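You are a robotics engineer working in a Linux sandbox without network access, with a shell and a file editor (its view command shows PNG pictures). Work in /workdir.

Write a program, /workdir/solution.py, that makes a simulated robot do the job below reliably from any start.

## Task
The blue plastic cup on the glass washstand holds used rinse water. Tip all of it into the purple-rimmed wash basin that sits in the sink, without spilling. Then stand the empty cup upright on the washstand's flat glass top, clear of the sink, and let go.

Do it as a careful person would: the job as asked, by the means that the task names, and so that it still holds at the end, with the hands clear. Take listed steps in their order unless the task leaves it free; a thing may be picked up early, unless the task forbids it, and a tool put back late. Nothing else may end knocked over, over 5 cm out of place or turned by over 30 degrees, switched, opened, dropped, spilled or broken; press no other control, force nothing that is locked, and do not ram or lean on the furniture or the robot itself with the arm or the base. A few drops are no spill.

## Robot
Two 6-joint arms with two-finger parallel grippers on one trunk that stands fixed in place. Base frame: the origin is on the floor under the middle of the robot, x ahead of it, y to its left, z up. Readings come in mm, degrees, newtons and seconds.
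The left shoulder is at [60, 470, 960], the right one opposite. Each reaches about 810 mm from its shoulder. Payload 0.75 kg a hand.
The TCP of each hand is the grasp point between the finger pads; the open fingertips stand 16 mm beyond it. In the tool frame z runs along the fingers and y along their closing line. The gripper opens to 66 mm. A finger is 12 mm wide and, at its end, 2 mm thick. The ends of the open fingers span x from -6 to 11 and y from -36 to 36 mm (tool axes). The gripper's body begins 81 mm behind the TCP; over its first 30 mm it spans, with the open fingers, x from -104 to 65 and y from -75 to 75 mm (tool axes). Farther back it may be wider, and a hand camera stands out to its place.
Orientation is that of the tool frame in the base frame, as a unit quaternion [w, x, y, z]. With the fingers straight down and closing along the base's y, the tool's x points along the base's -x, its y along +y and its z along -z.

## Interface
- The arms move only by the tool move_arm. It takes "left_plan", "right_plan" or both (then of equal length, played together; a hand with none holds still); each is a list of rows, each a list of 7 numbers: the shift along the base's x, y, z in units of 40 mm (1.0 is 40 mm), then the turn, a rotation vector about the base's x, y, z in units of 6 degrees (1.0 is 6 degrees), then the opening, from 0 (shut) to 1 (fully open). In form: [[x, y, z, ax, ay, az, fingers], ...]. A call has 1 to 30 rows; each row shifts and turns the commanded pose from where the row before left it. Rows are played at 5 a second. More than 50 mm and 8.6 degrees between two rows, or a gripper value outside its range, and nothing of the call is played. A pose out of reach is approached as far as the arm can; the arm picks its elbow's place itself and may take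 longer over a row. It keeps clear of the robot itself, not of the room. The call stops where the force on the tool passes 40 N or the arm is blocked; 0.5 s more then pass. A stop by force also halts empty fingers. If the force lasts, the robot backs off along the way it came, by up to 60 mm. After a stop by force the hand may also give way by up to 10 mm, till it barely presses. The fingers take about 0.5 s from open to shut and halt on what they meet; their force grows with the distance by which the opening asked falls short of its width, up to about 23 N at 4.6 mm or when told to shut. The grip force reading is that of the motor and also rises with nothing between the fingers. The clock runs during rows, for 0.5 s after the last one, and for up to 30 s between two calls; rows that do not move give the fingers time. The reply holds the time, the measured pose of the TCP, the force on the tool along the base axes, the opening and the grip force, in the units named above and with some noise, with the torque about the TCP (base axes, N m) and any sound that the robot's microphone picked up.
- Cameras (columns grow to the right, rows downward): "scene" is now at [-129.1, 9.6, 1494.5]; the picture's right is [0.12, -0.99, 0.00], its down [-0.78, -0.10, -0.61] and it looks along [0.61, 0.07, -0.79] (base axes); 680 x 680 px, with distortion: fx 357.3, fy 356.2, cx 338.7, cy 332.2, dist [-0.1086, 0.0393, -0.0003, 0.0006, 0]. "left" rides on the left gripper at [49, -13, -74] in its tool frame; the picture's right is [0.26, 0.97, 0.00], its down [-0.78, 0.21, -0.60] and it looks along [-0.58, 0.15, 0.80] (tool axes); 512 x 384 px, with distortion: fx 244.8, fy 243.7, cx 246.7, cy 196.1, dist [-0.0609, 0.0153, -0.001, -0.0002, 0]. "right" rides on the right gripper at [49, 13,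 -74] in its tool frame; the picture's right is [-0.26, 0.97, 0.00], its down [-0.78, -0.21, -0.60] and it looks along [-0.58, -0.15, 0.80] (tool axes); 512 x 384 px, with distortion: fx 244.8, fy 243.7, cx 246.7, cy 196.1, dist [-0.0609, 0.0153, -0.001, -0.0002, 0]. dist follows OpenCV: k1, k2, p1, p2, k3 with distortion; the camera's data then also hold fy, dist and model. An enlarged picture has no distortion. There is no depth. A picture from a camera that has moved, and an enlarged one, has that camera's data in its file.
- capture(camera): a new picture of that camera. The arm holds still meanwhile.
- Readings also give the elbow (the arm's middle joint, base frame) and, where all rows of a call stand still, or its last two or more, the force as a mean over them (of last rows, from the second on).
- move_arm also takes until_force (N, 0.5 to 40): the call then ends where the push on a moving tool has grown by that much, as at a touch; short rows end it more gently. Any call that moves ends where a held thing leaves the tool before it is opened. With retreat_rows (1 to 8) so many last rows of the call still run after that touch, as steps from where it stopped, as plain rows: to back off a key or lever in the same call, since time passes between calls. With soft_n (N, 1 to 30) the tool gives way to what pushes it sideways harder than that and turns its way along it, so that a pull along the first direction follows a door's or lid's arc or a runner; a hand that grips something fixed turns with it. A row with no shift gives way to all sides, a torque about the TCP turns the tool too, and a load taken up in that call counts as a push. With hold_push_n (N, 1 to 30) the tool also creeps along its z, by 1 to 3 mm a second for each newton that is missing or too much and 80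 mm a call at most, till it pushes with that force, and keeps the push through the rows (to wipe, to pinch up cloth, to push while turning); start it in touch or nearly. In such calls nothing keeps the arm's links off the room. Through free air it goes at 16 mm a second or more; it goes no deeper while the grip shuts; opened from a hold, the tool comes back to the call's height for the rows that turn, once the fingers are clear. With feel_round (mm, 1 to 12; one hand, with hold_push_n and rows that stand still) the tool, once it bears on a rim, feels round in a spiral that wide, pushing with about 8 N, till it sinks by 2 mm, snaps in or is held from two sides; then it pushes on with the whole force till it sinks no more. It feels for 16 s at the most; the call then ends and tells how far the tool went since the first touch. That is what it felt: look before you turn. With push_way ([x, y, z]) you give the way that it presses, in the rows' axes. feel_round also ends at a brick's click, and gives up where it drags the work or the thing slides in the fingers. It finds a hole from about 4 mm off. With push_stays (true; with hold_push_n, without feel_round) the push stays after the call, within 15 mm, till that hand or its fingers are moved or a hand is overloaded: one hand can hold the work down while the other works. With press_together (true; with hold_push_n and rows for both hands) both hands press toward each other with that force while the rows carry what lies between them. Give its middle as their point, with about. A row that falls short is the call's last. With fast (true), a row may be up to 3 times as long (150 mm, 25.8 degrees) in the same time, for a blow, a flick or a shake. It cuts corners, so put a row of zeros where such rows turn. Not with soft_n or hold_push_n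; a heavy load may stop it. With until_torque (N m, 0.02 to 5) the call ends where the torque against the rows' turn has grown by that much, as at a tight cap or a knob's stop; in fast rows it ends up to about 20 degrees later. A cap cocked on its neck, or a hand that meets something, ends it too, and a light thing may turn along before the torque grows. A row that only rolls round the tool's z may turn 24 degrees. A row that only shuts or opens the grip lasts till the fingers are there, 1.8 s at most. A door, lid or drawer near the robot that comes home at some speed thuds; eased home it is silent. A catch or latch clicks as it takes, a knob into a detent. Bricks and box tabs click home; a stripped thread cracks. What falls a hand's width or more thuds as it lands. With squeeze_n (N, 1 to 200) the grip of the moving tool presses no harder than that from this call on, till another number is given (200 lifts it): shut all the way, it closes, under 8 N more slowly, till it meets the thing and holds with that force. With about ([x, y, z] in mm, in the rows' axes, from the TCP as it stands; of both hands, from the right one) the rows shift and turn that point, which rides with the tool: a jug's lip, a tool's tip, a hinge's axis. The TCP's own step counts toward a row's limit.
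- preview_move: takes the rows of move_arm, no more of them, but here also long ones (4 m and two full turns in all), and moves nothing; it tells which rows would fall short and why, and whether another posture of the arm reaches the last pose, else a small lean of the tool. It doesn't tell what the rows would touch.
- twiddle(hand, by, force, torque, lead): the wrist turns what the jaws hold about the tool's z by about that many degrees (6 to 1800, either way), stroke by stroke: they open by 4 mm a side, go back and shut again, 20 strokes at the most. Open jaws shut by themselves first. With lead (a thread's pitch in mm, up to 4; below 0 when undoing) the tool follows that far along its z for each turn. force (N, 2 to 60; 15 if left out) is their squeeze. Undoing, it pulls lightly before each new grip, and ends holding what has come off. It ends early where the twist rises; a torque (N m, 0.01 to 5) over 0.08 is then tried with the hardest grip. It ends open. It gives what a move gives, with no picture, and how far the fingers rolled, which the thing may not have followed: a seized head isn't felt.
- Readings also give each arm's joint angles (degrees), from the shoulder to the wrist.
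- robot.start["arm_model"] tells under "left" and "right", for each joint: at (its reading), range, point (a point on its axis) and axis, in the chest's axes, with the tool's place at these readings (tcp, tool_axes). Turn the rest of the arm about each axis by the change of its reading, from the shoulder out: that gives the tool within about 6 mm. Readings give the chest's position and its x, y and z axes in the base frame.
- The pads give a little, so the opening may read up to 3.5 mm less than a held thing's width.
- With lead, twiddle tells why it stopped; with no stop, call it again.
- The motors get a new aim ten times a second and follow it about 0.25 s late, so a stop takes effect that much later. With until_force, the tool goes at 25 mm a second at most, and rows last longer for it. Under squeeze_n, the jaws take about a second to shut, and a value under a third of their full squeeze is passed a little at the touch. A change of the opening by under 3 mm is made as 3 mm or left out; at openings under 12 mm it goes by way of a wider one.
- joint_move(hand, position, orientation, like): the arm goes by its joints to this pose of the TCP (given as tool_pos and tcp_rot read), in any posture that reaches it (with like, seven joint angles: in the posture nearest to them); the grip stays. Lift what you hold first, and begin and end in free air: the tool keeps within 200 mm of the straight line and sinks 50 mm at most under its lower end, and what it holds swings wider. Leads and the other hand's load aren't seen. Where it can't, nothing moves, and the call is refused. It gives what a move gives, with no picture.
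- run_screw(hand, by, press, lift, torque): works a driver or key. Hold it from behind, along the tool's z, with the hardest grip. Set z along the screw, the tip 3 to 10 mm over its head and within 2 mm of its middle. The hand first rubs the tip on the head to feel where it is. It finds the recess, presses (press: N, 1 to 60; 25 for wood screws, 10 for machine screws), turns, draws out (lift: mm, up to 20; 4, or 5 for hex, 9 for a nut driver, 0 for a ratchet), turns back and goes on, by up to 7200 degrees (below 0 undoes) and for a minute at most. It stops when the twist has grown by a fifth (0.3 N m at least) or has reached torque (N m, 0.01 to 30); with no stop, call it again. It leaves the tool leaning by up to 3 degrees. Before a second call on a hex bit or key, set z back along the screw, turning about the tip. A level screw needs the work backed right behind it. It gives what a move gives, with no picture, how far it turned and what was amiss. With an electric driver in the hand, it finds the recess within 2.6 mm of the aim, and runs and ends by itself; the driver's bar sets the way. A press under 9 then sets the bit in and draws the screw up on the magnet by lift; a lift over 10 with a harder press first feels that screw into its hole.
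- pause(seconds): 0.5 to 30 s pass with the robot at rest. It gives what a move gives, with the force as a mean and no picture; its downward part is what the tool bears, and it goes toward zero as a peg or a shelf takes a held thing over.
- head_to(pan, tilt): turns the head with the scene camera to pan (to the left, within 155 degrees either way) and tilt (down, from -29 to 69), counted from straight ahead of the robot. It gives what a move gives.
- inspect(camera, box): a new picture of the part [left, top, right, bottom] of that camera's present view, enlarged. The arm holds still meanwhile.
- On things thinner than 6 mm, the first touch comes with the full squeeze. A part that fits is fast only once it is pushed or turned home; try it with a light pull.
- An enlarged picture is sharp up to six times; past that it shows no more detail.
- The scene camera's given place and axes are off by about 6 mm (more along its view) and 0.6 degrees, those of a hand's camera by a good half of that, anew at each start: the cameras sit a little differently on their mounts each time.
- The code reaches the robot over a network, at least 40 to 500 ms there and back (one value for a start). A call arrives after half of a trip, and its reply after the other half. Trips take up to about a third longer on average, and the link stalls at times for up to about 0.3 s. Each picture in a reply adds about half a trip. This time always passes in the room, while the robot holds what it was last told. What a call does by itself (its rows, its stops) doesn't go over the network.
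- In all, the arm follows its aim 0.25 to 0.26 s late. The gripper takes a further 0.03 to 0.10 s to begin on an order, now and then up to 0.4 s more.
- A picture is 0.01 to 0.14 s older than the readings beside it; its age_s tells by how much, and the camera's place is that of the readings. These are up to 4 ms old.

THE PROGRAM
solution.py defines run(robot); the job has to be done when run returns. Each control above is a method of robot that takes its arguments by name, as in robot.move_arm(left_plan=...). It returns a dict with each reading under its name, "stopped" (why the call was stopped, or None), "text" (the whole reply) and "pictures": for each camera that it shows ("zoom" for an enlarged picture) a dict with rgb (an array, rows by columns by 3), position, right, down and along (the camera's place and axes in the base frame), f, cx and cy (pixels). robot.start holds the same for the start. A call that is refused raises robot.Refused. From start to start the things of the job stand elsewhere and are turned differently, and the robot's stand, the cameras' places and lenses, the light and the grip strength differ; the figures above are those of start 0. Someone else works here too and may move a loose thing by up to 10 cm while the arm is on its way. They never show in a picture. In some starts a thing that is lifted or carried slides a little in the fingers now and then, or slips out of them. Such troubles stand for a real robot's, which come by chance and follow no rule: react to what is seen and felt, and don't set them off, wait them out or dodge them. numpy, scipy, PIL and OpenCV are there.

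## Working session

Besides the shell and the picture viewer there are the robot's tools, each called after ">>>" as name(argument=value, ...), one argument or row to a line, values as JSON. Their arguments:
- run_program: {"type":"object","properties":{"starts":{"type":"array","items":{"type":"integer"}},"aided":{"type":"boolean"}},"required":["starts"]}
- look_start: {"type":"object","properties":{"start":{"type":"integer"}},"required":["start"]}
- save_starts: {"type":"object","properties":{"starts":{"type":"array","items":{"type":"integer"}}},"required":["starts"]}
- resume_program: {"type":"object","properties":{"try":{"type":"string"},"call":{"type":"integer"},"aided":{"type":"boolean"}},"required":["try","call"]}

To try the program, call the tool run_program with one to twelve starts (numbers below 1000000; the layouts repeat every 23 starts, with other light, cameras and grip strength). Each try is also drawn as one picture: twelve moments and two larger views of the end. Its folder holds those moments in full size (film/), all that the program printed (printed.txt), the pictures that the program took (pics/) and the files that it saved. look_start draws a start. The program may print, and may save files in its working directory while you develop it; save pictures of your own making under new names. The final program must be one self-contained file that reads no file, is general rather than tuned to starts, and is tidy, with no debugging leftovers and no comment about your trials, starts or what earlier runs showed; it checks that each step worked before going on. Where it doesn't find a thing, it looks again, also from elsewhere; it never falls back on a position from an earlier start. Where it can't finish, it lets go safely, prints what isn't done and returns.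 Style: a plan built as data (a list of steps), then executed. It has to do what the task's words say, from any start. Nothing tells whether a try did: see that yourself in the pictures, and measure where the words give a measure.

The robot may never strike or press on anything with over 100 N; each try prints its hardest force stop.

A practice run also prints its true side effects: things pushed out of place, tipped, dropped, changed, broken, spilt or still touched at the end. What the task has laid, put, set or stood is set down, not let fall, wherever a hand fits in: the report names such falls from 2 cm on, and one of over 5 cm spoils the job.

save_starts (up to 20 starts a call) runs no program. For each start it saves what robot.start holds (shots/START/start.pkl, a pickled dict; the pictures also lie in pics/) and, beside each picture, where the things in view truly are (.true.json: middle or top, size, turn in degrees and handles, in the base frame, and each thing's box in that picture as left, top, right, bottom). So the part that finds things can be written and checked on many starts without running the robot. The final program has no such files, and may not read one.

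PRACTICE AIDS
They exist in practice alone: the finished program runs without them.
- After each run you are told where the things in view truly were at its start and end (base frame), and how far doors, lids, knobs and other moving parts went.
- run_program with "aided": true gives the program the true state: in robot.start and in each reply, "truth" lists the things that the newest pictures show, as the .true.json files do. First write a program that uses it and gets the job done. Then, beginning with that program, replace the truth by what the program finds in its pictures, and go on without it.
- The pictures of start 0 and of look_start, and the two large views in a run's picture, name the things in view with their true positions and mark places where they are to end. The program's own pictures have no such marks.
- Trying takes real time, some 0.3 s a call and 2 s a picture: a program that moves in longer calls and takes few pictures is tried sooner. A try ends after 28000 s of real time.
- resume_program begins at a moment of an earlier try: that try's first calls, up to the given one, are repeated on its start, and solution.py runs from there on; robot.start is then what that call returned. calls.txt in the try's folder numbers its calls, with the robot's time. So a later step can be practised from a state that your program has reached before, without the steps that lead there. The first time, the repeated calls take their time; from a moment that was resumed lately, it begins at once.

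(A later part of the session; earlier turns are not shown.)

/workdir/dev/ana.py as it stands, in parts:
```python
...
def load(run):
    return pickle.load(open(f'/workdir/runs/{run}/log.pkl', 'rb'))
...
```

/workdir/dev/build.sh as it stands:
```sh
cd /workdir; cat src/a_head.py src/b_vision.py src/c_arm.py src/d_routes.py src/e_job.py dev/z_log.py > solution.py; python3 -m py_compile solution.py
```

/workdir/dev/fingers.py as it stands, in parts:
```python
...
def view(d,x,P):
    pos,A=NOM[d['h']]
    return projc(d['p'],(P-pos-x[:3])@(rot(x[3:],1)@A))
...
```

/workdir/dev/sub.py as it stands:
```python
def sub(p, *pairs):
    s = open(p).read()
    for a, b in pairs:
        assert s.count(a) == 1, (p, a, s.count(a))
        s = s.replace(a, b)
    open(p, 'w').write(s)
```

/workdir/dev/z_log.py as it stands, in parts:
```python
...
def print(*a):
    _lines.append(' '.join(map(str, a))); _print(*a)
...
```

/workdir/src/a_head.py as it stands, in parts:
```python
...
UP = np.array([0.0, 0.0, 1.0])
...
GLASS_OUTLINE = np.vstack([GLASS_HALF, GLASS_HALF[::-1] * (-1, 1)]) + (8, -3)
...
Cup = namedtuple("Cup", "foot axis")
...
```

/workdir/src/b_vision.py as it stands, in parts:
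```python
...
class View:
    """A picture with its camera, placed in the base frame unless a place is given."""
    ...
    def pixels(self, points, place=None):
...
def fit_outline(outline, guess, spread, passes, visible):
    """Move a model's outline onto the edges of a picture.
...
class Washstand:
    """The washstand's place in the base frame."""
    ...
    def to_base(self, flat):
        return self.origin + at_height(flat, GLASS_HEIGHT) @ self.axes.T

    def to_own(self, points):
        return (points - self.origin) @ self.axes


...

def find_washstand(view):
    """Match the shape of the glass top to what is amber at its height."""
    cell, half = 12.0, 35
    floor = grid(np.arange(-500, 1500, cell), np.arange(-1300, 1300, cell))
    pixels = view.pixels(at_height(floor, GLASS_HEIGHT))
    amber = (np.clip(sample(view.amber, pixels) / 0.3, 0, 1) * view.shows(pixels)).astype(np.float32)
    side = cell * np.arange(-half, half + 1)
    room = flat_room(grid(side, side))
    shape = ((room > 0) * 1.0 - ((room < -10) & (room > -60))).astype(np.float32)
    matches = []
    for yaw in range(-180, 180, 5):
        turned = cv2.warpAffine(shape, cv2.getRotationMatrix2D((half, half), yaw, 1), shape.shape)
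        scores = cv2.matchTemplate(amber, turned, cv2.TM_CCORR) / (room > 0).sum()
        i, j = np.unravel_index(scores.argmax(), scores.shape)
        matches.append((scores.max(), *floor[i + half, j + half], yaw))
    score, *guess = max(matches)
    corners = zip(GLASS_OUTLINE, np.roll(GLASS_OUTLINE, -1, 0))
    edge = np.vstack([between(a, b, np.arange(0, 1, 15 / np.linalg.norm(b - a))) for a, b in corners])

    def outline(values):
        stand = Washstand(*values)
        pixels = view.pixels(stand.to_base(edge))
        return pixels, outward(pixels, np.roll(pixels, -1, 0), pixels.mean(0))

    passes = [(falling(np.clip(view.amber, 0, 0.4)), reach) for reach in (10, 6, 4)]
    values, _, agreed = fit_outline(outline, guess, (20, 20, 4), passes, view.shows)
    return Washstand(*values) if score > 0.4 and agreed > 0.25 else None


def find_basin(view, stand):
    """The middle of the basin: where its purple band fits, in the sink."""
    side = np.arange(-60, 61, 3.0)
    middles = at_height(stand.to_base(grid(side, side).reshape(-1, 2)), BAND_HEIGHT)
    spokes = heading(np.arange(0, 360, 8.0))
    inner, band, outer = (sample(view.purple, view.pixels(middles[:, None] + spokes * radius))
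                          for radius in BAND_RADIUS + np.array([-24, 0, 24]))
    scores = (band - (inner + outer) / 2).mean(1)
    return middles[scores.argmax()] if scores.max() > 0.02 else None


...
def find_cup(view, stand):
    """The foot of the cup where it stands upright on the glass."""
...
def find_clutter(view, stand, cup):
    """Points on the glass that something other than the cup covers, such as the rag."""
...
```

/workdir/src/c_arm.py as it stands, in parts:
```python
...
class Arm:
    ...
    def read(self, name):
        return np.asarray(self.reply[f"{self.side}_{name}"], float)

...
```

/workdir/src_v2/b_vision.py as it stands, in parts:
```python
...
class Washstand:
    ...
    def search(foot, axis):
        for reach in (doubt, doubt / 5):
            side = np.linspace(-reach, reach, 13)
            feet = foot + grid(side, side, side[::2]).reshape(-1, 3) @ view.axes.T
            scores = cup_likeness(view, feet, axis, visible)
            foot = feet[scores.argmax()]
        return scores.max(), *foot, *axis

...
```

```bash
cd /workdir && python3 dev/brief.py 024_start218 | grep -E "side=|merit|shift|final|pour" ; cat > dev/clut.py <<'EOF'
import pickle,sys
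src=''.join(open('/workdir/src/'+f).read() for f in ('a_head.py','b_vision.py','c_arm.py','d_routes.py','e_job.py'))
def note(**k): pass
exec(src)
class R:
    class Refused(Exception): pass
ims=[]
for run in sys.argv[1:]:
    start,log=pickle.load(open(f'/workdir/runs/{run}/log.pkl','rb'))
    p=log[0][2]['pictures']['scene']; v=View(p); st=find_washstand(v); foot=find_cup(v,st); cl=find_clutter(v,st,Cup(foot,UP))
    c=v.pixels(foot); x0,y0=int(c[0]-70),int(c[1]-90); S=4
    im=cv2.resize(np.clip(p['rgb'][y0:y0+150,x0:x0+150].astype(float)*1.6,0,255).astype(np.uint8),None,fx=S,fy=S,interpolation=cv2.INTER_CUBIC)
    for q in v.pixels(cl): cv2.circle(im,(int((q[0]-x0+.5)*S),int((q[1]-y0+.5)*S)),1,(255,0,0),-1)
    ims.append(im); print(run,len(cl))
cv2.imwrite('/workdir/out/a.png',np.hstack(ims)[...,::-1])
EOF
python3 dev/clut.py 024_start218 024_start215 024_start219
```

```text
      side=left bend=-50.00 merit=25.46 cup=[348 334 880] own=[-233 29.2 880]
      shift=[13.3 -5.3 0.0] seen=1.00
      pour=22.00 way=-1.00 extra=0.00 cross=20.60 z=1000.00 basin=[476 117 895]
      merit=49.23 cross=20.60 bend=-50.00 foot=[380 382 880] own=[-262 78 880]
      final=[379 382 880] spare=30.70Traceback (most recent call last):
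  File "/workdir/dev/clut.py", line 10, in <module>
    p=log[0][2]['pictures']['scene']; v=View(p); st=find_washstand(v); foot=find_cup(v,st); cl=find_clutter(v,st,Cup(foot,UP))
                                                                            ~~~~~~~~^^^^^^
  File "<string>", line 318, in find_cup
AttributeError: 'NoneType' object has no attribute 'to_base'
```

View /workdir/out/a.png

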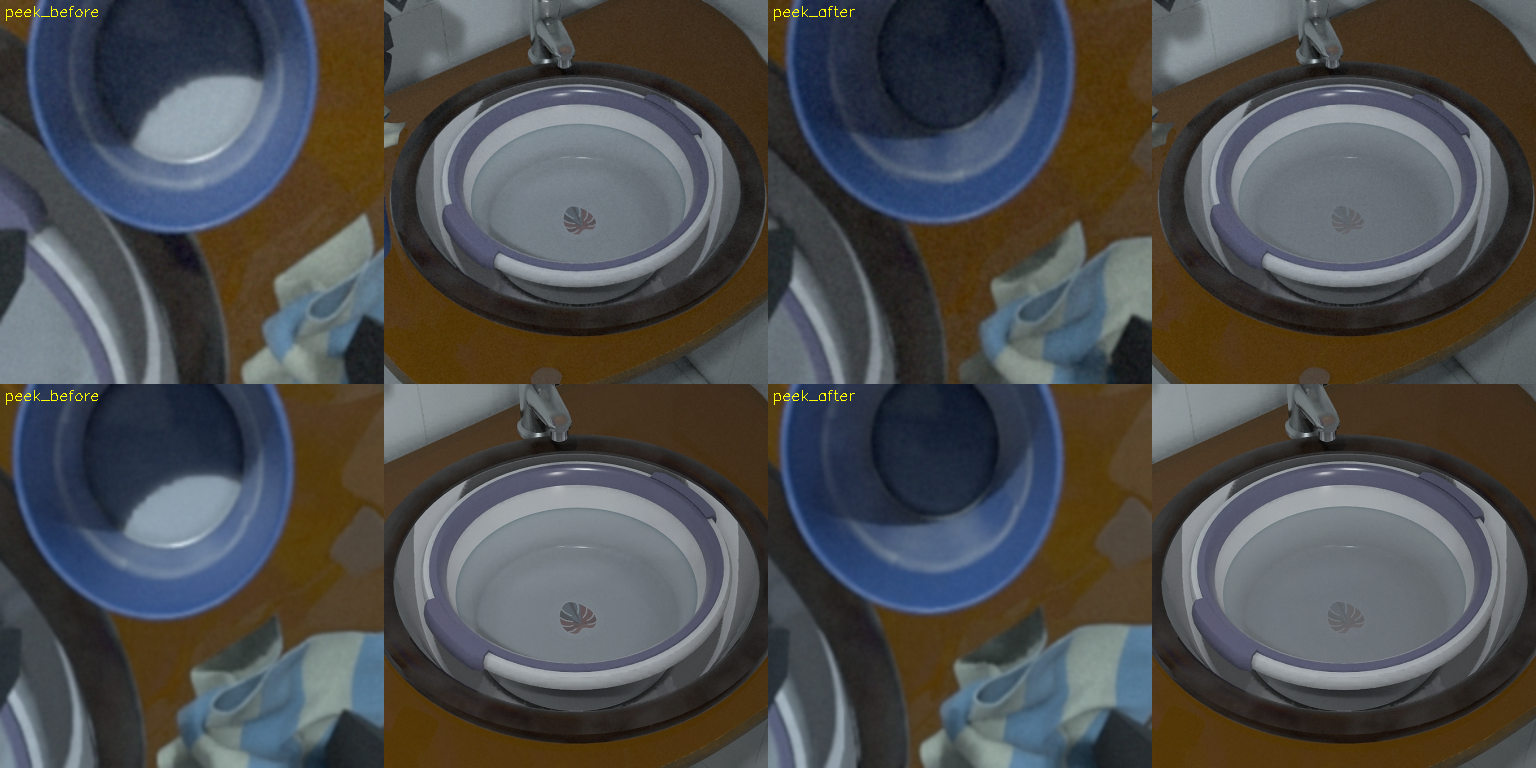

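```bash
cd /workdir && head -12 runs/024_start218/debug.txt | cut -c1-200; cat > dev/ws.py <<'EOF'
import pickle,sys
src=''.join(open('/workdir/src/'+f).read() for f in ('a_head.py','b_vision.py','c_arm.py','d_routes.py','e_job.py'))
src=src.replace("    return Washstand(*values) if score > 0.4 and agreed > 0.25 else None","    print(np.round(guess),np.round(values,1),round(score,2),round(agreed,2)); return Washstand(*values)")
def note(**k): pass
exec(src)
class R:
    class Refused(Exception): pass
start,log=pickle.load(open(f'/workdir/runs/{sys.argv[1]}/log.pkl','rb'))
ims=[]
for k in map(int,sys.argv[2:]):
    p=log[k][2]['pictures']['scene']; v=View(p); st=find_washstand(v)
    im=np.clip(p['rgb'].astype(float)*1.6,0,255).astype(np.uint8)
    am=np.dstack([np.clip(v.amber*400,0,255).astype(np.uint8)]*3)
    for i in (im,am): cv2.polylines(i,[np.round(v.pixels(st.to_base(GLASS_OUTLINE))).astype(np.int32)],True,(255,0,0),1)
    ims.append(np.hstack([im,am]))
cv2.imwrite('/workdir/out/a.png',np.vstack(ims)[...,::-1])
EOF
python3 dev/ws.py 024_start218 0 1
```

```text
    [1] capture {'camera': 'scene'} 
    [2] capture {'camera': 'scene'} 
    [3] t=3.1 rows=9 pos=[217.3, 430.7, 1150.2] q=[14.1, -34.2, 0.0, 103.0, -0.1, 110.6, 14.0] F=[9.3, -0.4, 7.2] open=66.1 grip=0.0  
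      note {'missed': [-2.7, 0.7, 3.5], 'turned': [-0.23, -0.92, -0.0], 'at': [217.3, 430.7, 1150.2]}
    [4] t=5.3 rows=8 pos=[217.5, -429.7, 1160.8] q=[14.2, -33.3, 0.0, 100.4, 0.1, 112.5, 14.2] F=[10.7, 0.7, 10.2] open=66.1 grip=0.0  
      note {'missed': [-2.5, 0.3, 2.6], 'turned': [0.11, -0.8, -0.0], 'at': [217.5, -429.7, 1160.8]}
    [5] capture {'camera': 'scene'} 
    [6] head_to {'pan': 27.1, 'tilt': 48.4} 
    [7] capture {'camera': 'scene'} 
      note {'side': 'left', 'bend': -50.0, 'merit': 25.46, 'cup': [347.89, 334.37, 880.0], 'own': [-233.34, 29.25, 880.0]}
    [8] t=11.9 rows=17 pos=[312.5, 381.1, 1027.1] q=[6.5, -28.9, 0.0, 127.0, 19.1, 65.9, -51.2] F=[-1.2, -1.0, 5.2] open=66.1 grip=0.0  
      note {'missed': [-0.1, 0.7, -2.9], 'turned': [0.38, 0.64, 0.17], 'at': [312.5, 381.1, 1027.1]}
[484. 116. -40.] [493.2 113.8 -41.3] 0.64 0.24
[484. 116. -40.] [493.3 113.8 -41.3] 0.64 0.24
```

View /workdir/out/a.png

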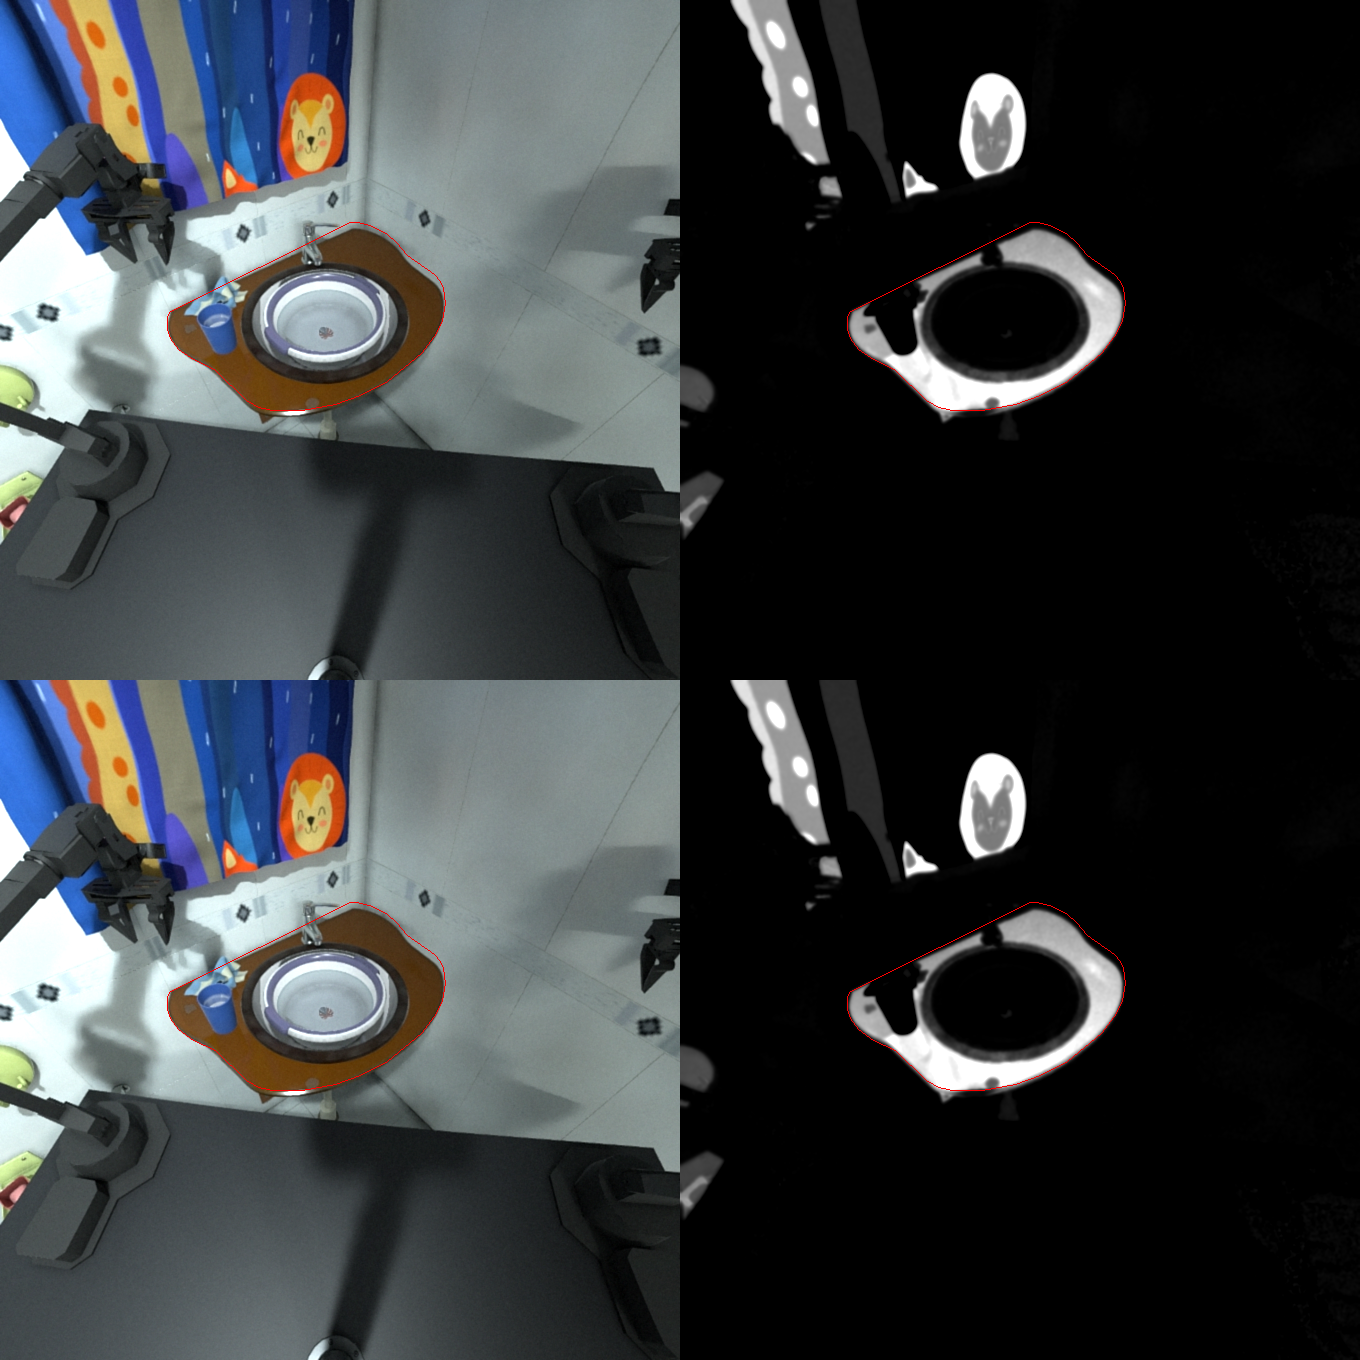

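>>> save_starts(
  starts=[300,301,302,303,304,305,306,307,308,309,310,311,312,313,314,315,316,317,318,319],
)

```text
shots/300: start.pkl, pics/000_scene.true.json, pics/000_right.true.json, pics/000_left.true.json
shots/301: start.pkl, pics/000_scene.true.json, pics/000_right.true.json, pics/000_left.true.json
shots/302: start.pkl, pics/000_scene.true.json, pics/000_right.true.json, pics/000_left.true.json
shots/303: start.pkl, pics/000_scene.true.json, pics/000_right.true.json, pics/000_left.true.json
shots/304: start.pkl, pics/000_scene.true.json, pics/000_right.true.json, pics/000_left.true.json
shots/305: start.pkl, pics/000_scene.true.json, pics/000_right.true.json, pics/000_left.true.json
shots/306: start.pkl, pics/000_scene.true.json, pics/000_right.true.json, pics/000_left.true.json
shots/307: start.pkl, pics/000_scene.true.json, pics/000_right.true.json, pics/000_left.true.json
shots/308: start.pkl, pics/000_scene.true.json, pics/000_right.true.json, pics/000_left.true.json
shots/309: start.pkl, pics/000_scene.true.json, pics/000_right.true.json, pics/000_left.true.json
shots/310: start.pkl, pics/000_scene.true.json, pics/000_right.true.json, pics/000_left.true.json
shots/311: start.pkl, pics/000_scene.true.json, pics/000_right.true.json, pics/000_left.true.json
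shots/312: start.pkl, pics/000_scene.true.json, pics/000_right.true.json, pics/000_left.true.json
shots/313: start.pkl, pics/000_scene.true.json, pics/000_right.true.json, pics/000_left.true.json
shots/314: start.pkl, pics/000_scene.true.json, pics/000_right.true.json, pics/000_left.true.json
shots/315: start.pkl, pics/000_scene.true.json, pics/000_right.true.json, pics/000_left.true.json
shots/316: start.pkl, pics/000_scene.true.json, pics/000_right.true.json, pics/000_left.true.json
shots/317: start.pkl, pics/000_scene.true.json, pics/000_right.true.json, pics/000_left.true.json
shots/318: start.pkl, pics/000_scene.true.json, pics/000_right.true.json, pics/000_left.true.json
shots/319: start.pkl, pics/000_scene.true.json, pics/000_right.true.json, pics/000_left.true.json
```

>>> save_starts(
  starts=[320,321,322,323,324,325,326,327,328,329,330,331,332,333,334,335,336,337,338,339],
)

```text
shots/320: start.pkl, pics/000_scene.true.json, pics/000_right.true.json, pics/000_left.true.json
shots/321: start.pkl, pics/000_scene.true.json, pics/000_right.true.json, pics/000_left.true.json
shots/322: start.pkl, pics/000_scene.true.json, pics/000_right.true.json, pics/000_left.true.json
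shots/323: start.pkl, pics/000_scene.true.json, pics/000_right.true.json, pics/000_left.true.json
shots/324: start.pkl, pics/000_scene.true.json, pics/000_right.true.json, pics/000_left.true.json
shots/325: start.pkl, pics/000_scene.true.json, pics/000_right.true.json, pics/000_left.true.json
shots/326: start.pkl, pics/000_scene.true.json, pics/000_right.true.json, pics/000_left.true.json
shots/327: start.pkl, pics/000_scene.true.json, pics/000_right.true.json, pics/000_left.true.json
shots/328: start.pkl, pics/000_scene.true.json, pics/000_right.true.json, pics/000_left.true.json
shots/329: start.pkl, pics/000_scene.true.json, pics/000_right.true.json, pics/000_left.true.json
shots/330: start.pkl, pics/000_scene.true.json, pics/000_right.true.json, pics/000_left.true.json
shots/331: start.pkl, pics/000_scene.true.json, pics/000_right.true.json, pics/000_left.true.json
shots/332: start.pkl, pics/000_scene.true.json, pics/000_right.true.json, pics/000_left.true.json
shots/333: start.pkl, pics/000_scene.true.json, pics/000_right.true.json, pics/000_left.true.json
shots/334: start.pkl, pics/000_scene.true.json, pics/000_right.true.json, pics/000_left.true.json
shots/335: start.pkl, pics/000_scene.true.json, pics/000_right.true.json, pics/000_left.true.json
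shots/336: start.pkl, pics/000_scene.true.json, pics/000_right.true.json, pics/000_left.true.json
shots/337: start.pkl, pics/000_scene.true.json, pics/000_right.true.json, pics/000_left.true.json
shots/338: start.pkl, pics/000_scene.true.json, pics/000_right.true.json, pics/000_left.true.json
shots/339: start.pkl, pics/000_scene.true.json, pics/000_right.true.json, pics/000_left.true.json
```

```bash
cd /workdir && ls shots | tr '\n' ' '; nproc; python3 -c "
import json
for o in json.load(open('shots/0/pics/000_scene.true.json'))['things']: print(o)"
```

```text
0 1 10 11 12 13 14 15 16 17 18 19 2 20 21 22 23 24 3 30 300 301 302 303 304 305 306 307 308 309 310 311 312 313 314 315 316 317 318 319 320 321 322 323 324 325 326 327 328 329 330 331 332 333 334 335 336 337 338 339 4 46 47 48 49 5 50 51 52 53 54 55 56 6 7 76 8 9 2
{'name': 'plastic cup', 'centre': [364.0, 377.0, 930.0], 'size': [74.0, 72.0, 100.0], 'yaw': 59.0, 'tilt': 0, 'foot_top_z': [880.0, 980.0], 'box': [179, 271, 223, 323]}
{'name': 'purple-rimmed wash basin', 'centre': [486.0, 107.0, 846.0], 'size': [320.0, 307.0, 116.0], 'yaw': -42.0, 'tilt': 0, 'foot_top_z': [788.0, 904.0], 'handles': [[371.0, 211.0, 898.0], [602.0, 4.0, 898.0]], 'box': [268, 240, 397, 341]}
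{'name': 'amber glass washstand', 'centre': [512.0, 113.0, 490.0], 'size': [711.0, 526.0, 780.0], 'yaw': -45.0, 'tilt': 0, 'foot_top_z': [100.0, 880.0], 'box': [171, 195, 456, 395]}
{'name': 'wiping rag', 'centre': [507.0, 383.0, 896.0], 'corners': [[572.0, 413.0, 880.0], [447.0, 468.0, 881.0], [431.0, 391.0, 890.0], [551.0, 327.0, 887.0]], 'top_z': 934.0, 'own_corners': [[447.0, 468.0, 881.0], [431.0, 391.0, 890.0], [551.0, 327.0, 887.0], [537.0, 367.0, 883.0]], 'lies_open': 0.38, 'box': [197, 244, 253, 289]}
{'name': 'animal print curtain', 'centre': [590.0, 324.0, 1465.0], 'corners': [[854.0, 76.0, 1559.0], [358.0, 563.0, 1698.0], [341.0, 542.0, 1168.0], [849.0, 62.0, 1800.0]], 'top_z': 1800.0, 'own_corners': [[341.0, 540.0, 1137.0], [836.0, 89.0, 1131.0], [849.0, 62.0, 1800.0], [356.0, 554.0, 1800.0]], 'lies_open': 0.05, 'box': [-23, -30, 364, 226]}
```

```bash
cd /workdir && cat > dev/tv.py <<'EOF'
"""Head camera vision against the truth, over saved starts and the first pictures of runs."""
import pickle,sys,json,glob,re,os
src=''.join(open('/workdir/src/'+f).read() for f in ('a_head.py','b_vision.py'))
LOG={}
src=src.replace("    return Washstand(*values) if score > 0.4 and agreed > 0.25 else None","    LOG.update(score=score,agreed=agreed,v=values); return Washstand(*values)")
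src=re.sub(r"\n    (if score < 0.4 or agreed < [0-9.]+:)\n        return None",r"\n    LOG.update(score=score,agreed=agreed,v=values)",src)
def note(**k): pass
exec(src)
def cases():
    cache='/workdir/out/cases.pkl'
    C=pickle.load(open(cache,'rb')) if os.path.exists(cache) else {}
    for f in glob.glob('/workdir/shots/*/start.pkl')+glob.glob('/workdir/runs/0[12]*/log.pkl'):
        n=int(re.search(r'(\d+)/\w+\.pkl',f)[1])
        if n not in C:
            s=pickle.load(open(f,'rb')); s=s[0] if isinstance(s,tuple) else s
            if s['time']==0 and 'scene' in s['pictures']: C[n]=s['pictures']['scene']
    pickle.dump(C,open(cache,'wb')); return C
rows=[]
for n,p in sorted(cases().items()):
    t={o['name']:o for o in json.load(open(f'/workdir/shots/{n%23}/pics/000_scene.true.json'))['things']}
    v=View(p); st=find_washstand(v)
    if isinstance(st,tuple): st,sh=st; v.position=v.position+sh
    foot=find_cup(v,st); b=find_basin(v,st)
    T=Washstand(*t['amber glass washstand']['centre'][:2],t['amber glass washstand']['yaw'])
    tc=np.array(t['plastic cup']['centre'],float); tb=np.array(t['purple-rimmed wash basin']['centre'],float)
    if foot is None or b is None: print(n,'missing',foot,b); continue
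    r=[n,LOG['score'],LOG['agreed'],LOG['v'][2]-t['amber glass washstand']['yaw'],*(st.to_own(foot)-T.to_own(tc))[:2],*(st.to_own(b)-T.to_own(tb))[:2],*(foot-tc)[:2],*((b-foot)-(tb-tc))[:2],LOG['v'][-1]]
    rows.append(r)
np.set_printoptions(precision=2,suppress=True,linewidth=220)
R=np.array(rows); print(len(R),'cols n score agreed yaw cupown(2) basinown(2) cup(2) basin-cup(2) last')
for f in (np.mean,np.std,np.min,np.max): print(f.__name__,f(R[:,1:],0))
print(R[np.argsort(R[:,2])[:6]])
EOF
time python3 dev/tv.py
```

```text
125 cols n score agreed yaw cupown(2) basinown(2) cup(2) basin-cup(2) last
mean [  0.72   0.56   0.6    8.52  22.1    8.99  22.21  -0.18   0.     2.75   0.88 -48.  ]
std [ 0.02  0.17  1.16  3.08  7.12  4.81  4.82  7.37  7.09  5.81  3.12 12.16]
min [  0.64   0.24  -2.94  -0.01  -3.87 -27.86 -16.37 -15.13 -17.83 -51.74  -8.03 -89.77]
max [  0.76   0.83   4.17  17.99  39.28  14.85  28.63  21.94  15.54  14.91   8.43 -40.83]
[[218.     0.64   0.24   3.57   6.64  24.82  -9.86  10.63 -10.5    5.23  -8.24   8.43 -41.43]
 [304.     0.66   0.26   3.6    5.72  28.12  -6.86  13.63 -15.07  -9.56  -7.14   8.08 -41.4 ]
 [326.     0.67   0.27   1.69   6.57  22.82  -0.86  16.63 -10.41  -4.98  -3.08   4.93 -43.31]
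 [ 12.     0.68   0.28  -0.57  15.09   9.72  14.14  19.63  -0.33  -7.36   4.47   6.2  -45.57]
 [212.     0.67   0.29   1.58   8.31  22.48   5.14  19.63 -11.75 -13.3    1.02   4.66 -43.42]
 [105.     0.66   0.29   4.17  12.48  24.71  -3.15   9.92 -12.72 -17.83  -3.6    7.39 -40.83]]
real	0m50.286s
user	0m42.267s
sys	0m5.249s
```

```bash
cd /workdir && cp -r src src_v3 && python3 - <<'EOF'
import sys; sys.path.insert(0,'dev')
from sub import sub
sub('src/b_vision.py',
('''def find_washstand(view):
    """Match the shape of the glass top to what is amber at its height."""
''','''def find_washstand(view):
    """Match the shape of the glass top to what is amber at its height.

    The top's size in the picture tells how far the camera sits from its given place, along its
    view. Returns the washstand and that shift.
    """
'''),
('''        stand = Washstand(*values)
        pixels = view.pixels(stand.to_base(edge))
''','''        pixels = view.pixels(Washstand(*values[:3]).to_base(edge) - values[3] * view.axes[:, 2])
'''),
('''    values, _, agreed = fit_outline(outline, guess, (20, 20, 4), passes, view.shows)
    return Washstand(*values) if score > 0.4 and agreed > 0.25 else None
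''','''    values, _, agreed = fit_outline(outline, [*guess, 0], (20, 20, 4, 12), passes, view.shows)
    if score < 0.4 or agreed < 0.25:
        return None
    return Washstand(*values[:3]), values[3] * view.axes[:, 2]
'''))
EOF
cat >> dev/tv.py <<'EOF'
D=R[:,3:12]-np.median(R[:,3:12],0); print(R[np.argsort(-np.abs(D/D.std(0)).max(1))[:6]])
EOF
python3 dev/tv.py
```

```text
302 missing [387.18837797 383.98614494 880.        ] None
124 cols n score agreed yaw cupown(2) basinown(2) cup(2) basin-cup(2) last
mean [ 0.72  0.74  0.75  7.5  24.13  9.74 24.   -0.61  1.08  4.39 -0.1  -4.38]
std [ 0.02  0.05  0.45  1.45  1.39  1.73  1.65  7.46  6.42  2.41  1.94 10.21]
min [  0.64   0.6   -0.39   4.59  20.75   6.    21.92 -17.36 -14.16  -0.95  -4.67 -35.51]
max [ 0.76  0.85  2.18 11.41 29.76 14.85 28.   20.96 18.57 14.5   5.72 16.24]
[[  4.     0.71   0.6    0.4   10.36  20.75  11.14  22.63  13.19  11.65   3.44   1.8   -9.09]
 [214.     0.72   0.64   0.67   7.21  25.75   9.    25.    -1.44   6.99   2.38  -2.5   -2.84]
 [306.     0.71   0.64   0.74   6.37  28.09   9.    28.    -0.59   7.57   3.34  -3.39   2.44]
 [ 47.     0.71   0.64   1.08   5.14  26.01   8.14  25.63 -11.43  -4.53   5.74   0.83  -9.07]
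 [ 23.     0.72   0.65   0.96   8.26  26.96  11.14  25.63  -2.2    4.38   5.65  -0.88 -12.28]
 [319.     0.74   0.65   0.23   8.78  24.33  11.14  22.63  -5.84   6.99   1.55  -2.35  -3.77]]
[[ 20.     0.72   0.77   2.18   5.25  22.05   8.14  25.63   4.31   1.33  14.5    5.72  16.24]
 [145.     0.72   0.66   0.85   6.76  29.76   9.    28.     2.86   6.94   2.19  -3.14   1.34]
 [  2.     0.74   0.68   0.48  10.43  25.24  14.85  24.92   3.22  13.42   4.99  -2.31  -7.62]
 [337.     0.7    0.66  -0.39  10.08  22.51  14.14  22.63  -6.56   5.36   1.5   -3.76 -14.1 ]
 [318.     0.73   0.66   0.3   11.17  22.    14.14  22.63   0.28   9.09   3.68  -0.9    1.99]
 [306.     0.71   0.64   0.74   6.37  28.09   9.    28.    -0.59   7.57   3.34  -3.39   2.44]]
```

```bash
cd /workdir && cat > dev/tb.py <<'EOF'
import pickle,sys,json
src=''.join(open('/workdir/src/'+f).read() for f in ('a_head.py','b_vision.py'))
LOG={}
src=src.replace("    return middles[scores.argmax()] if scores.max() > 0.02 else None","    LOG['s']=scores.max(); return middles[scores.argmax()]")
def note(**k): pass
exec(src)
C=pickle.load(open('/workdir/out/cases.pkl','rb'))
out=[]
for n,p in C.items():
    v=View(p); st,sh=find_washstand(v); v.position=v.position+sh; b=find_basin(v,st); out.append((LOG['s'],n,v,b))
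out.sort(key=lambda o:o[0]); print([(round(float(o[0]),3),o[1]) for o in out[:12]], out[len(out)//2][0])
ims=[]
for s,n,v,b in out[:3]+out[-1:]:
    c=v.pixels(b); x0,y0=int(c[0]-90),int(c[1]-75); cut=lambda a: cv2.resize(np.clip(a[y0:y0+150,x0:x0+180],0,255).astype(np.uint8),None,fx=2.5,fy=2.5,interpolation=cv2.INTER_CUBIC)
    ims.append(np.vstack([cut(v.picture['rgb']*1.3),cut(v.rgb*1.5),cut(np.dstack([(v.purple+.02)*2100]*3))]))
cv2.imwrite('/workdir/out/a.png',np.hstack(ims)[...,::-1])
EOF
python3 dev/tb.py
```

```text
[(0.02, 302), (0.06, 334), (0.062, 14), (0.064, 105), (0.064, 7), (0.064, 335), (0.065, 209), (0.065, 120), (0.065, 106), (0.065, 327), (0.065, 338), (0.066, 110)] 0.07112774
```

View /workdir/out/a.png

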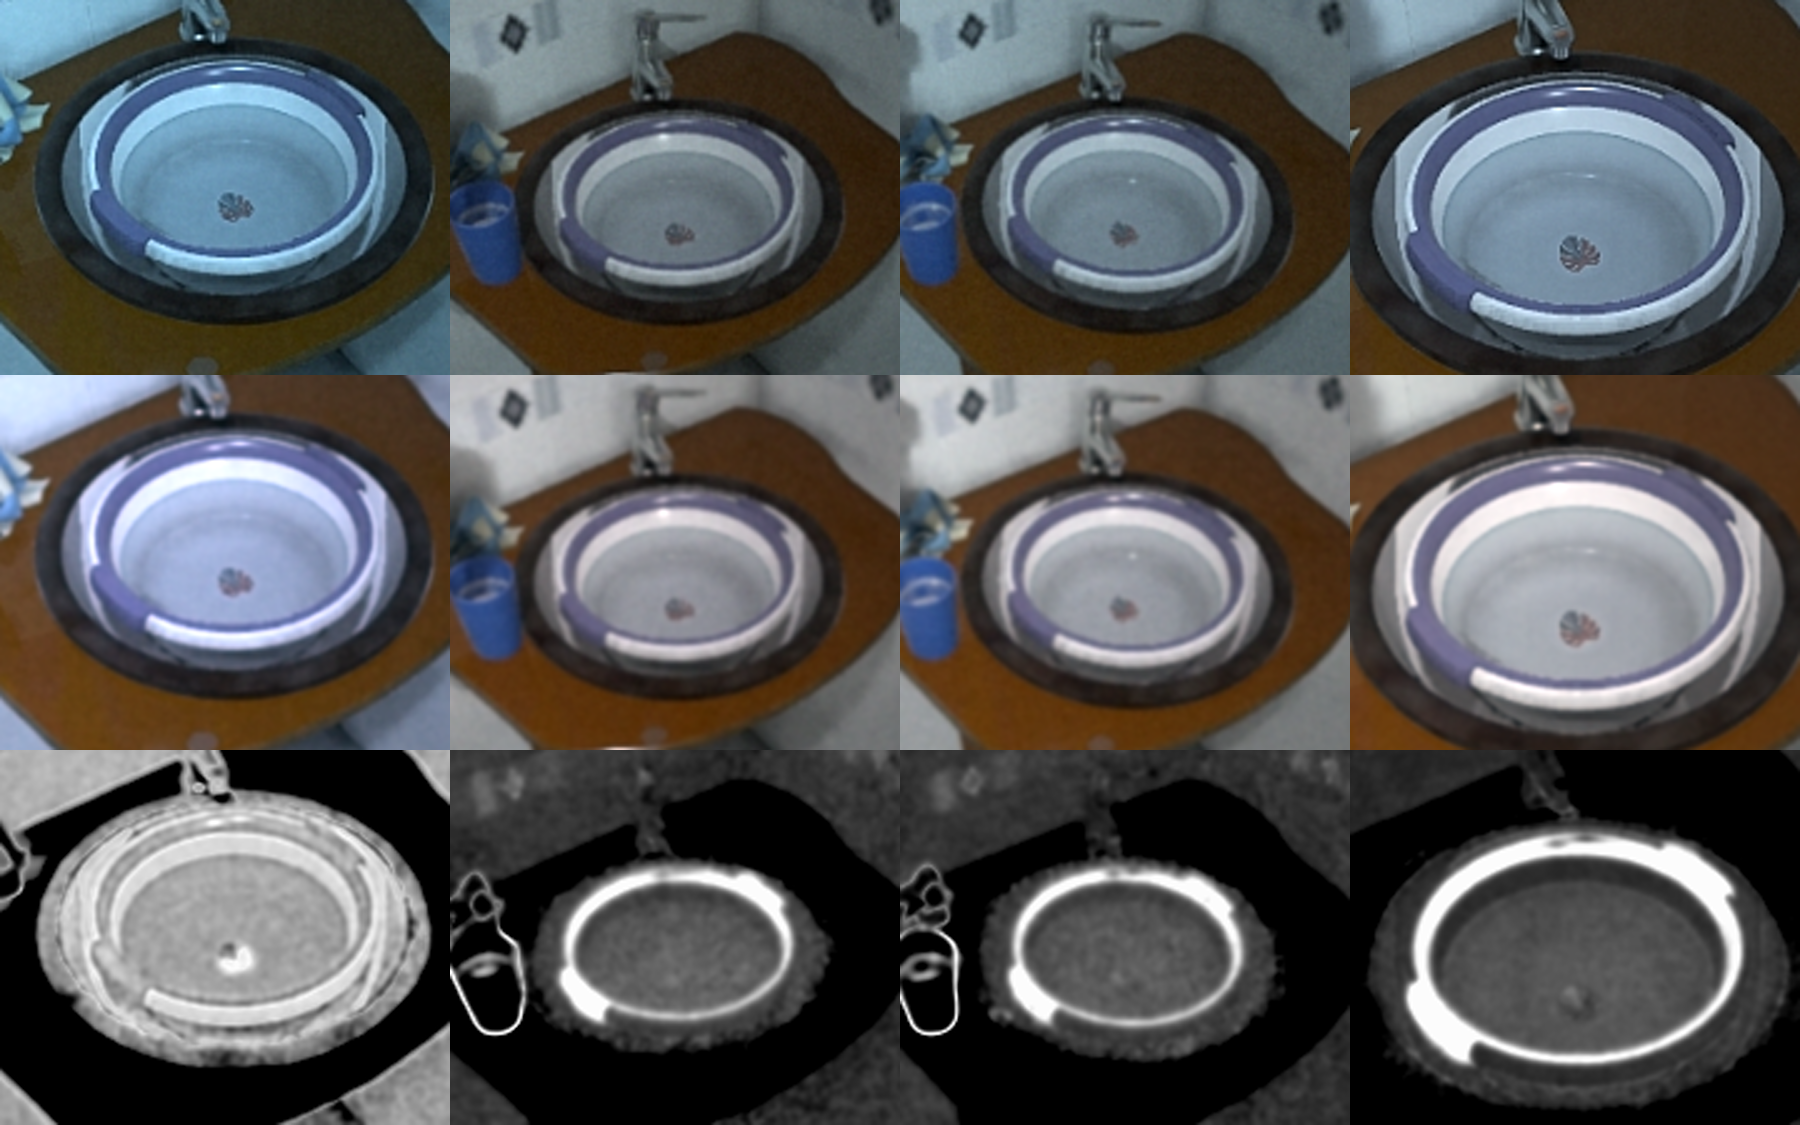

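```bash
cd /workdir && cat > dev/twb.py <<'EOF'
import pickle,sys,glob,numpy as np,cv2
np.set_printoptions(precision=2,suppress=True,linewidth=200)
def few_of(p): return cv2.GaussianBlur(p['rgb'].astype(np.float32),(0,0),.8)[::4,::4].reshape(-1,3)
def old(few):
    grey=few[(few.min(1)>0.7*few.max(1))&(few.sum(1)>=np.median(few.sum(1)))]
    return np.median(grey,0)+1 if len(grey)>50 else np.full(3,90.)
def new(few):
    white=np.full(3,90.); bright=few[few.sum(1)>=np.median(few.sum(1))]
    for like in (0.5,0.7):
        tint=bright/white; grey=bright[tint.min(1)>like*tint.max(1)]
        white=np.median(grey,0)+1 if len(grey)>50 else white
    return white
ch=lambda w: np.array([w[0]/w[1],w[2]/w[1]])
A=[];B=[]
for f in glob.glob('/workdir/shots/*/start.pkl'):
    s=pickle.load(open(f,'rb'))
    for c,p in s['pictures'].items():
        few=few_of(p); o,n=old(few),new(few); A.append([*ch(n),n.min()/n.max(),n[1],*(ch(o)/ch(n)-1)]); B.append((f.split('/')[3],c))
A=np.array(A); print(A.mean(0),A.std(0),A.min(0),A.max(0),sep='\n')
for i in np.argsort(A[:,2])[:6]: print(B[i],A[i])
for run in sorted(glob.glob('/workdir/runs/024*'))+sorted(glob.glob('/workdir/runs/023*')):
    s,log=pickle.load(open(run+'/log.pkl','rb'))
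    O=[];N=[];L=[]
    for name,k,r in log:
        if name=='capture' and k['camera']!='scene':
            c=k['camera']; few=few_of(r['pictures'][c]); ref=new(few_of(s['pictures'][c])); O.append(ch(old(few))/ch(ref)-1); N.append(ch(new(few))/ch(ref)-1); L.append(new(few)[1]/ref[1])
    print(run[-8:],ch(ref),'old',np.min(O,0),np.max(O,0),'new',np.min(N,0),np.max(N,0),'level',np.round([min(L),max(L)],2))
EOF
python3 dev/twb.py
```

```text
[ 0.9   1.05  0.86 95.22  0.   -0.  ]
[ 0.03  0.04  0.05 12.32  0.    0.01]
[ 0.71  0.95  0.62 47.31 -0.01 -0.16]
[  0.98   1.16   0.98 145.21   0.07   0.01]
('302', 'scene') [ 0.71  1.16  0.62 95.62  0.07 -0.16]
('53', 'right') [  0.82   1.12   0.73 104.66   0.     0.01]
('316', 'scene') [ 0.86  1.16  0.74 77.1   0.   -0.01]
('51', 'left') [  0.83   1.11   0.75 121.28   0.    -0.01]
('20', 'right') [  0.85   1.13   0.75 101.86   0.    -0.  ]
('314', 'right') [ 0.86  1.12  0.77 87.56  0.    0.  ]
start212 [0.91 1.03] old [ 0.01 -0.01] [0.05 0.08] new [ 0.01 -0.01] [0.06 0.1 ] level [0.72 0.91]
start213 [0.9  1.03] old [-0.01  0.  ] [0.04 0.05] new [-0.01  0.01] [0.05 0.07] level [0.74 0.99]
start214 [0.91 1.04] old [-0.01 -0.02] [0.01 0.07] new [-0.03 -0.02] [0.01 0.06] level [0.94 1.62]
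start215 [0.9  1.02] old [0.01 0.01] [0.02 0.05] new [-0.01  0.01] [0.02 0.05] level [0.85 1.14]
start216 [0.86 1.05] old [ 0.01 -0.04] [0.12 0.05] new [ 0.   -0.07] [0.2  0.08] level [0.65 0.81]
start217 [0.84 1.09] old [0. 0.] [0.06 0.02] new [-0.    0.01] [0.05 0.08] level [0.67 0.92]
start218 [0.92 1.  ] old [ 0.   -0.01] [0.02 0.02] new [-0.01 -0.01] [0.01 0.02] level [0.71 0.91]
start219 [0.87 1.06] old [ 0.   -0.02] [0.05 0.02] new [ 0.01 -0.1 ] [0.14 0.02] level [0.72 0.92]
start220 [0.87 1.1 ] old [-0.04 -0.03] [0.1  0.02] new [-0.04 -0.02] [0.09 0.02] level [0.8  1.29]
start221 [0.85 1.13] old [ 0.01 -0.08] [0.13 0.03] new [ 0.   -0.23] [0.38 0.05] level [0.63 1.06]
start222 [0.92 1.03] old [ 0.01 -0.01] [0.11 0.04] new [ 0.01 -0.03] [0.12 0.06] level [0.74 0.94]
start237 [0.89 1.06] old [-0.01 -0.03] [0.02 0.03] new [-0.02 -0.02] [0.01 0.04] level [1.14 2.06]
start200 [0.89 1.05] old [ 0.   -0.01] [0.03 0.05] new [ 0.01 -0.  ] [0.03 0.08] level [0.73 0.93]
start201 [0.9  1.05] old [-0.01 -0.  ] [0.03 0.04] new [-0.01 -0.1 ] [0.19 0.05] level [0.76 1.11]
start202 [0.95 0.98] old [ 0.   -0.02] [0.04 0.07] new [ 0.   -0.02] [0.09 0.07] level [0.77 0.96]
start203 [0.91 1.02] old [-0. -0.] [0.03 0.11] new [-0.01  0.  ] [0.03 0.12] level [0.82 1.07]
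start204 [0.88 1.05] old [-0.   -0.01] [0.1  0.04] new [-0.01 -0.01] [0.11 0.05] level [0.67 0.9 ]
start205 [0.85 1.09] old [ 0.   -0.03] [0.03 0.  ] new [-0.01 -0.02] [0.03 0.04] level [0.72 1.13]
start206 [0.92 1.01] old [-0.03 -0.01] [0.01 0.03] new [-0.03 -0.01] [0.01 0.04] level [0.9  1.46]
start207 [0.86 1.08] old [-0.   -0.02] [0.1  0.02] new [-0.01 -0.01] [0.1  0.05] level [0.76 1.07]
start208 [0.87 1.09] old [-0.   -0.07] [0.12 0.01] new [-0.01 -0.12] [0.19 0.06] level [0.65 0.96]
start209 [0.94 0.94] old [0.01 0.02] [0.03 0.06] new [-0.    0.02] [0.07 0.07] level [0.83 1.03]
start210 [0.88 1.05] old [-0.01 -0.01] [0.01 0.03] new [-0.01 -0.  ] [0.01 0.03] level [0.75 1.07]
start211 [0.89 1.07] old [-0.   -0.01] [0.02 0.02] new [-0.01 -0.  ] [0.02 0.06] level [0.8  1.01]
```

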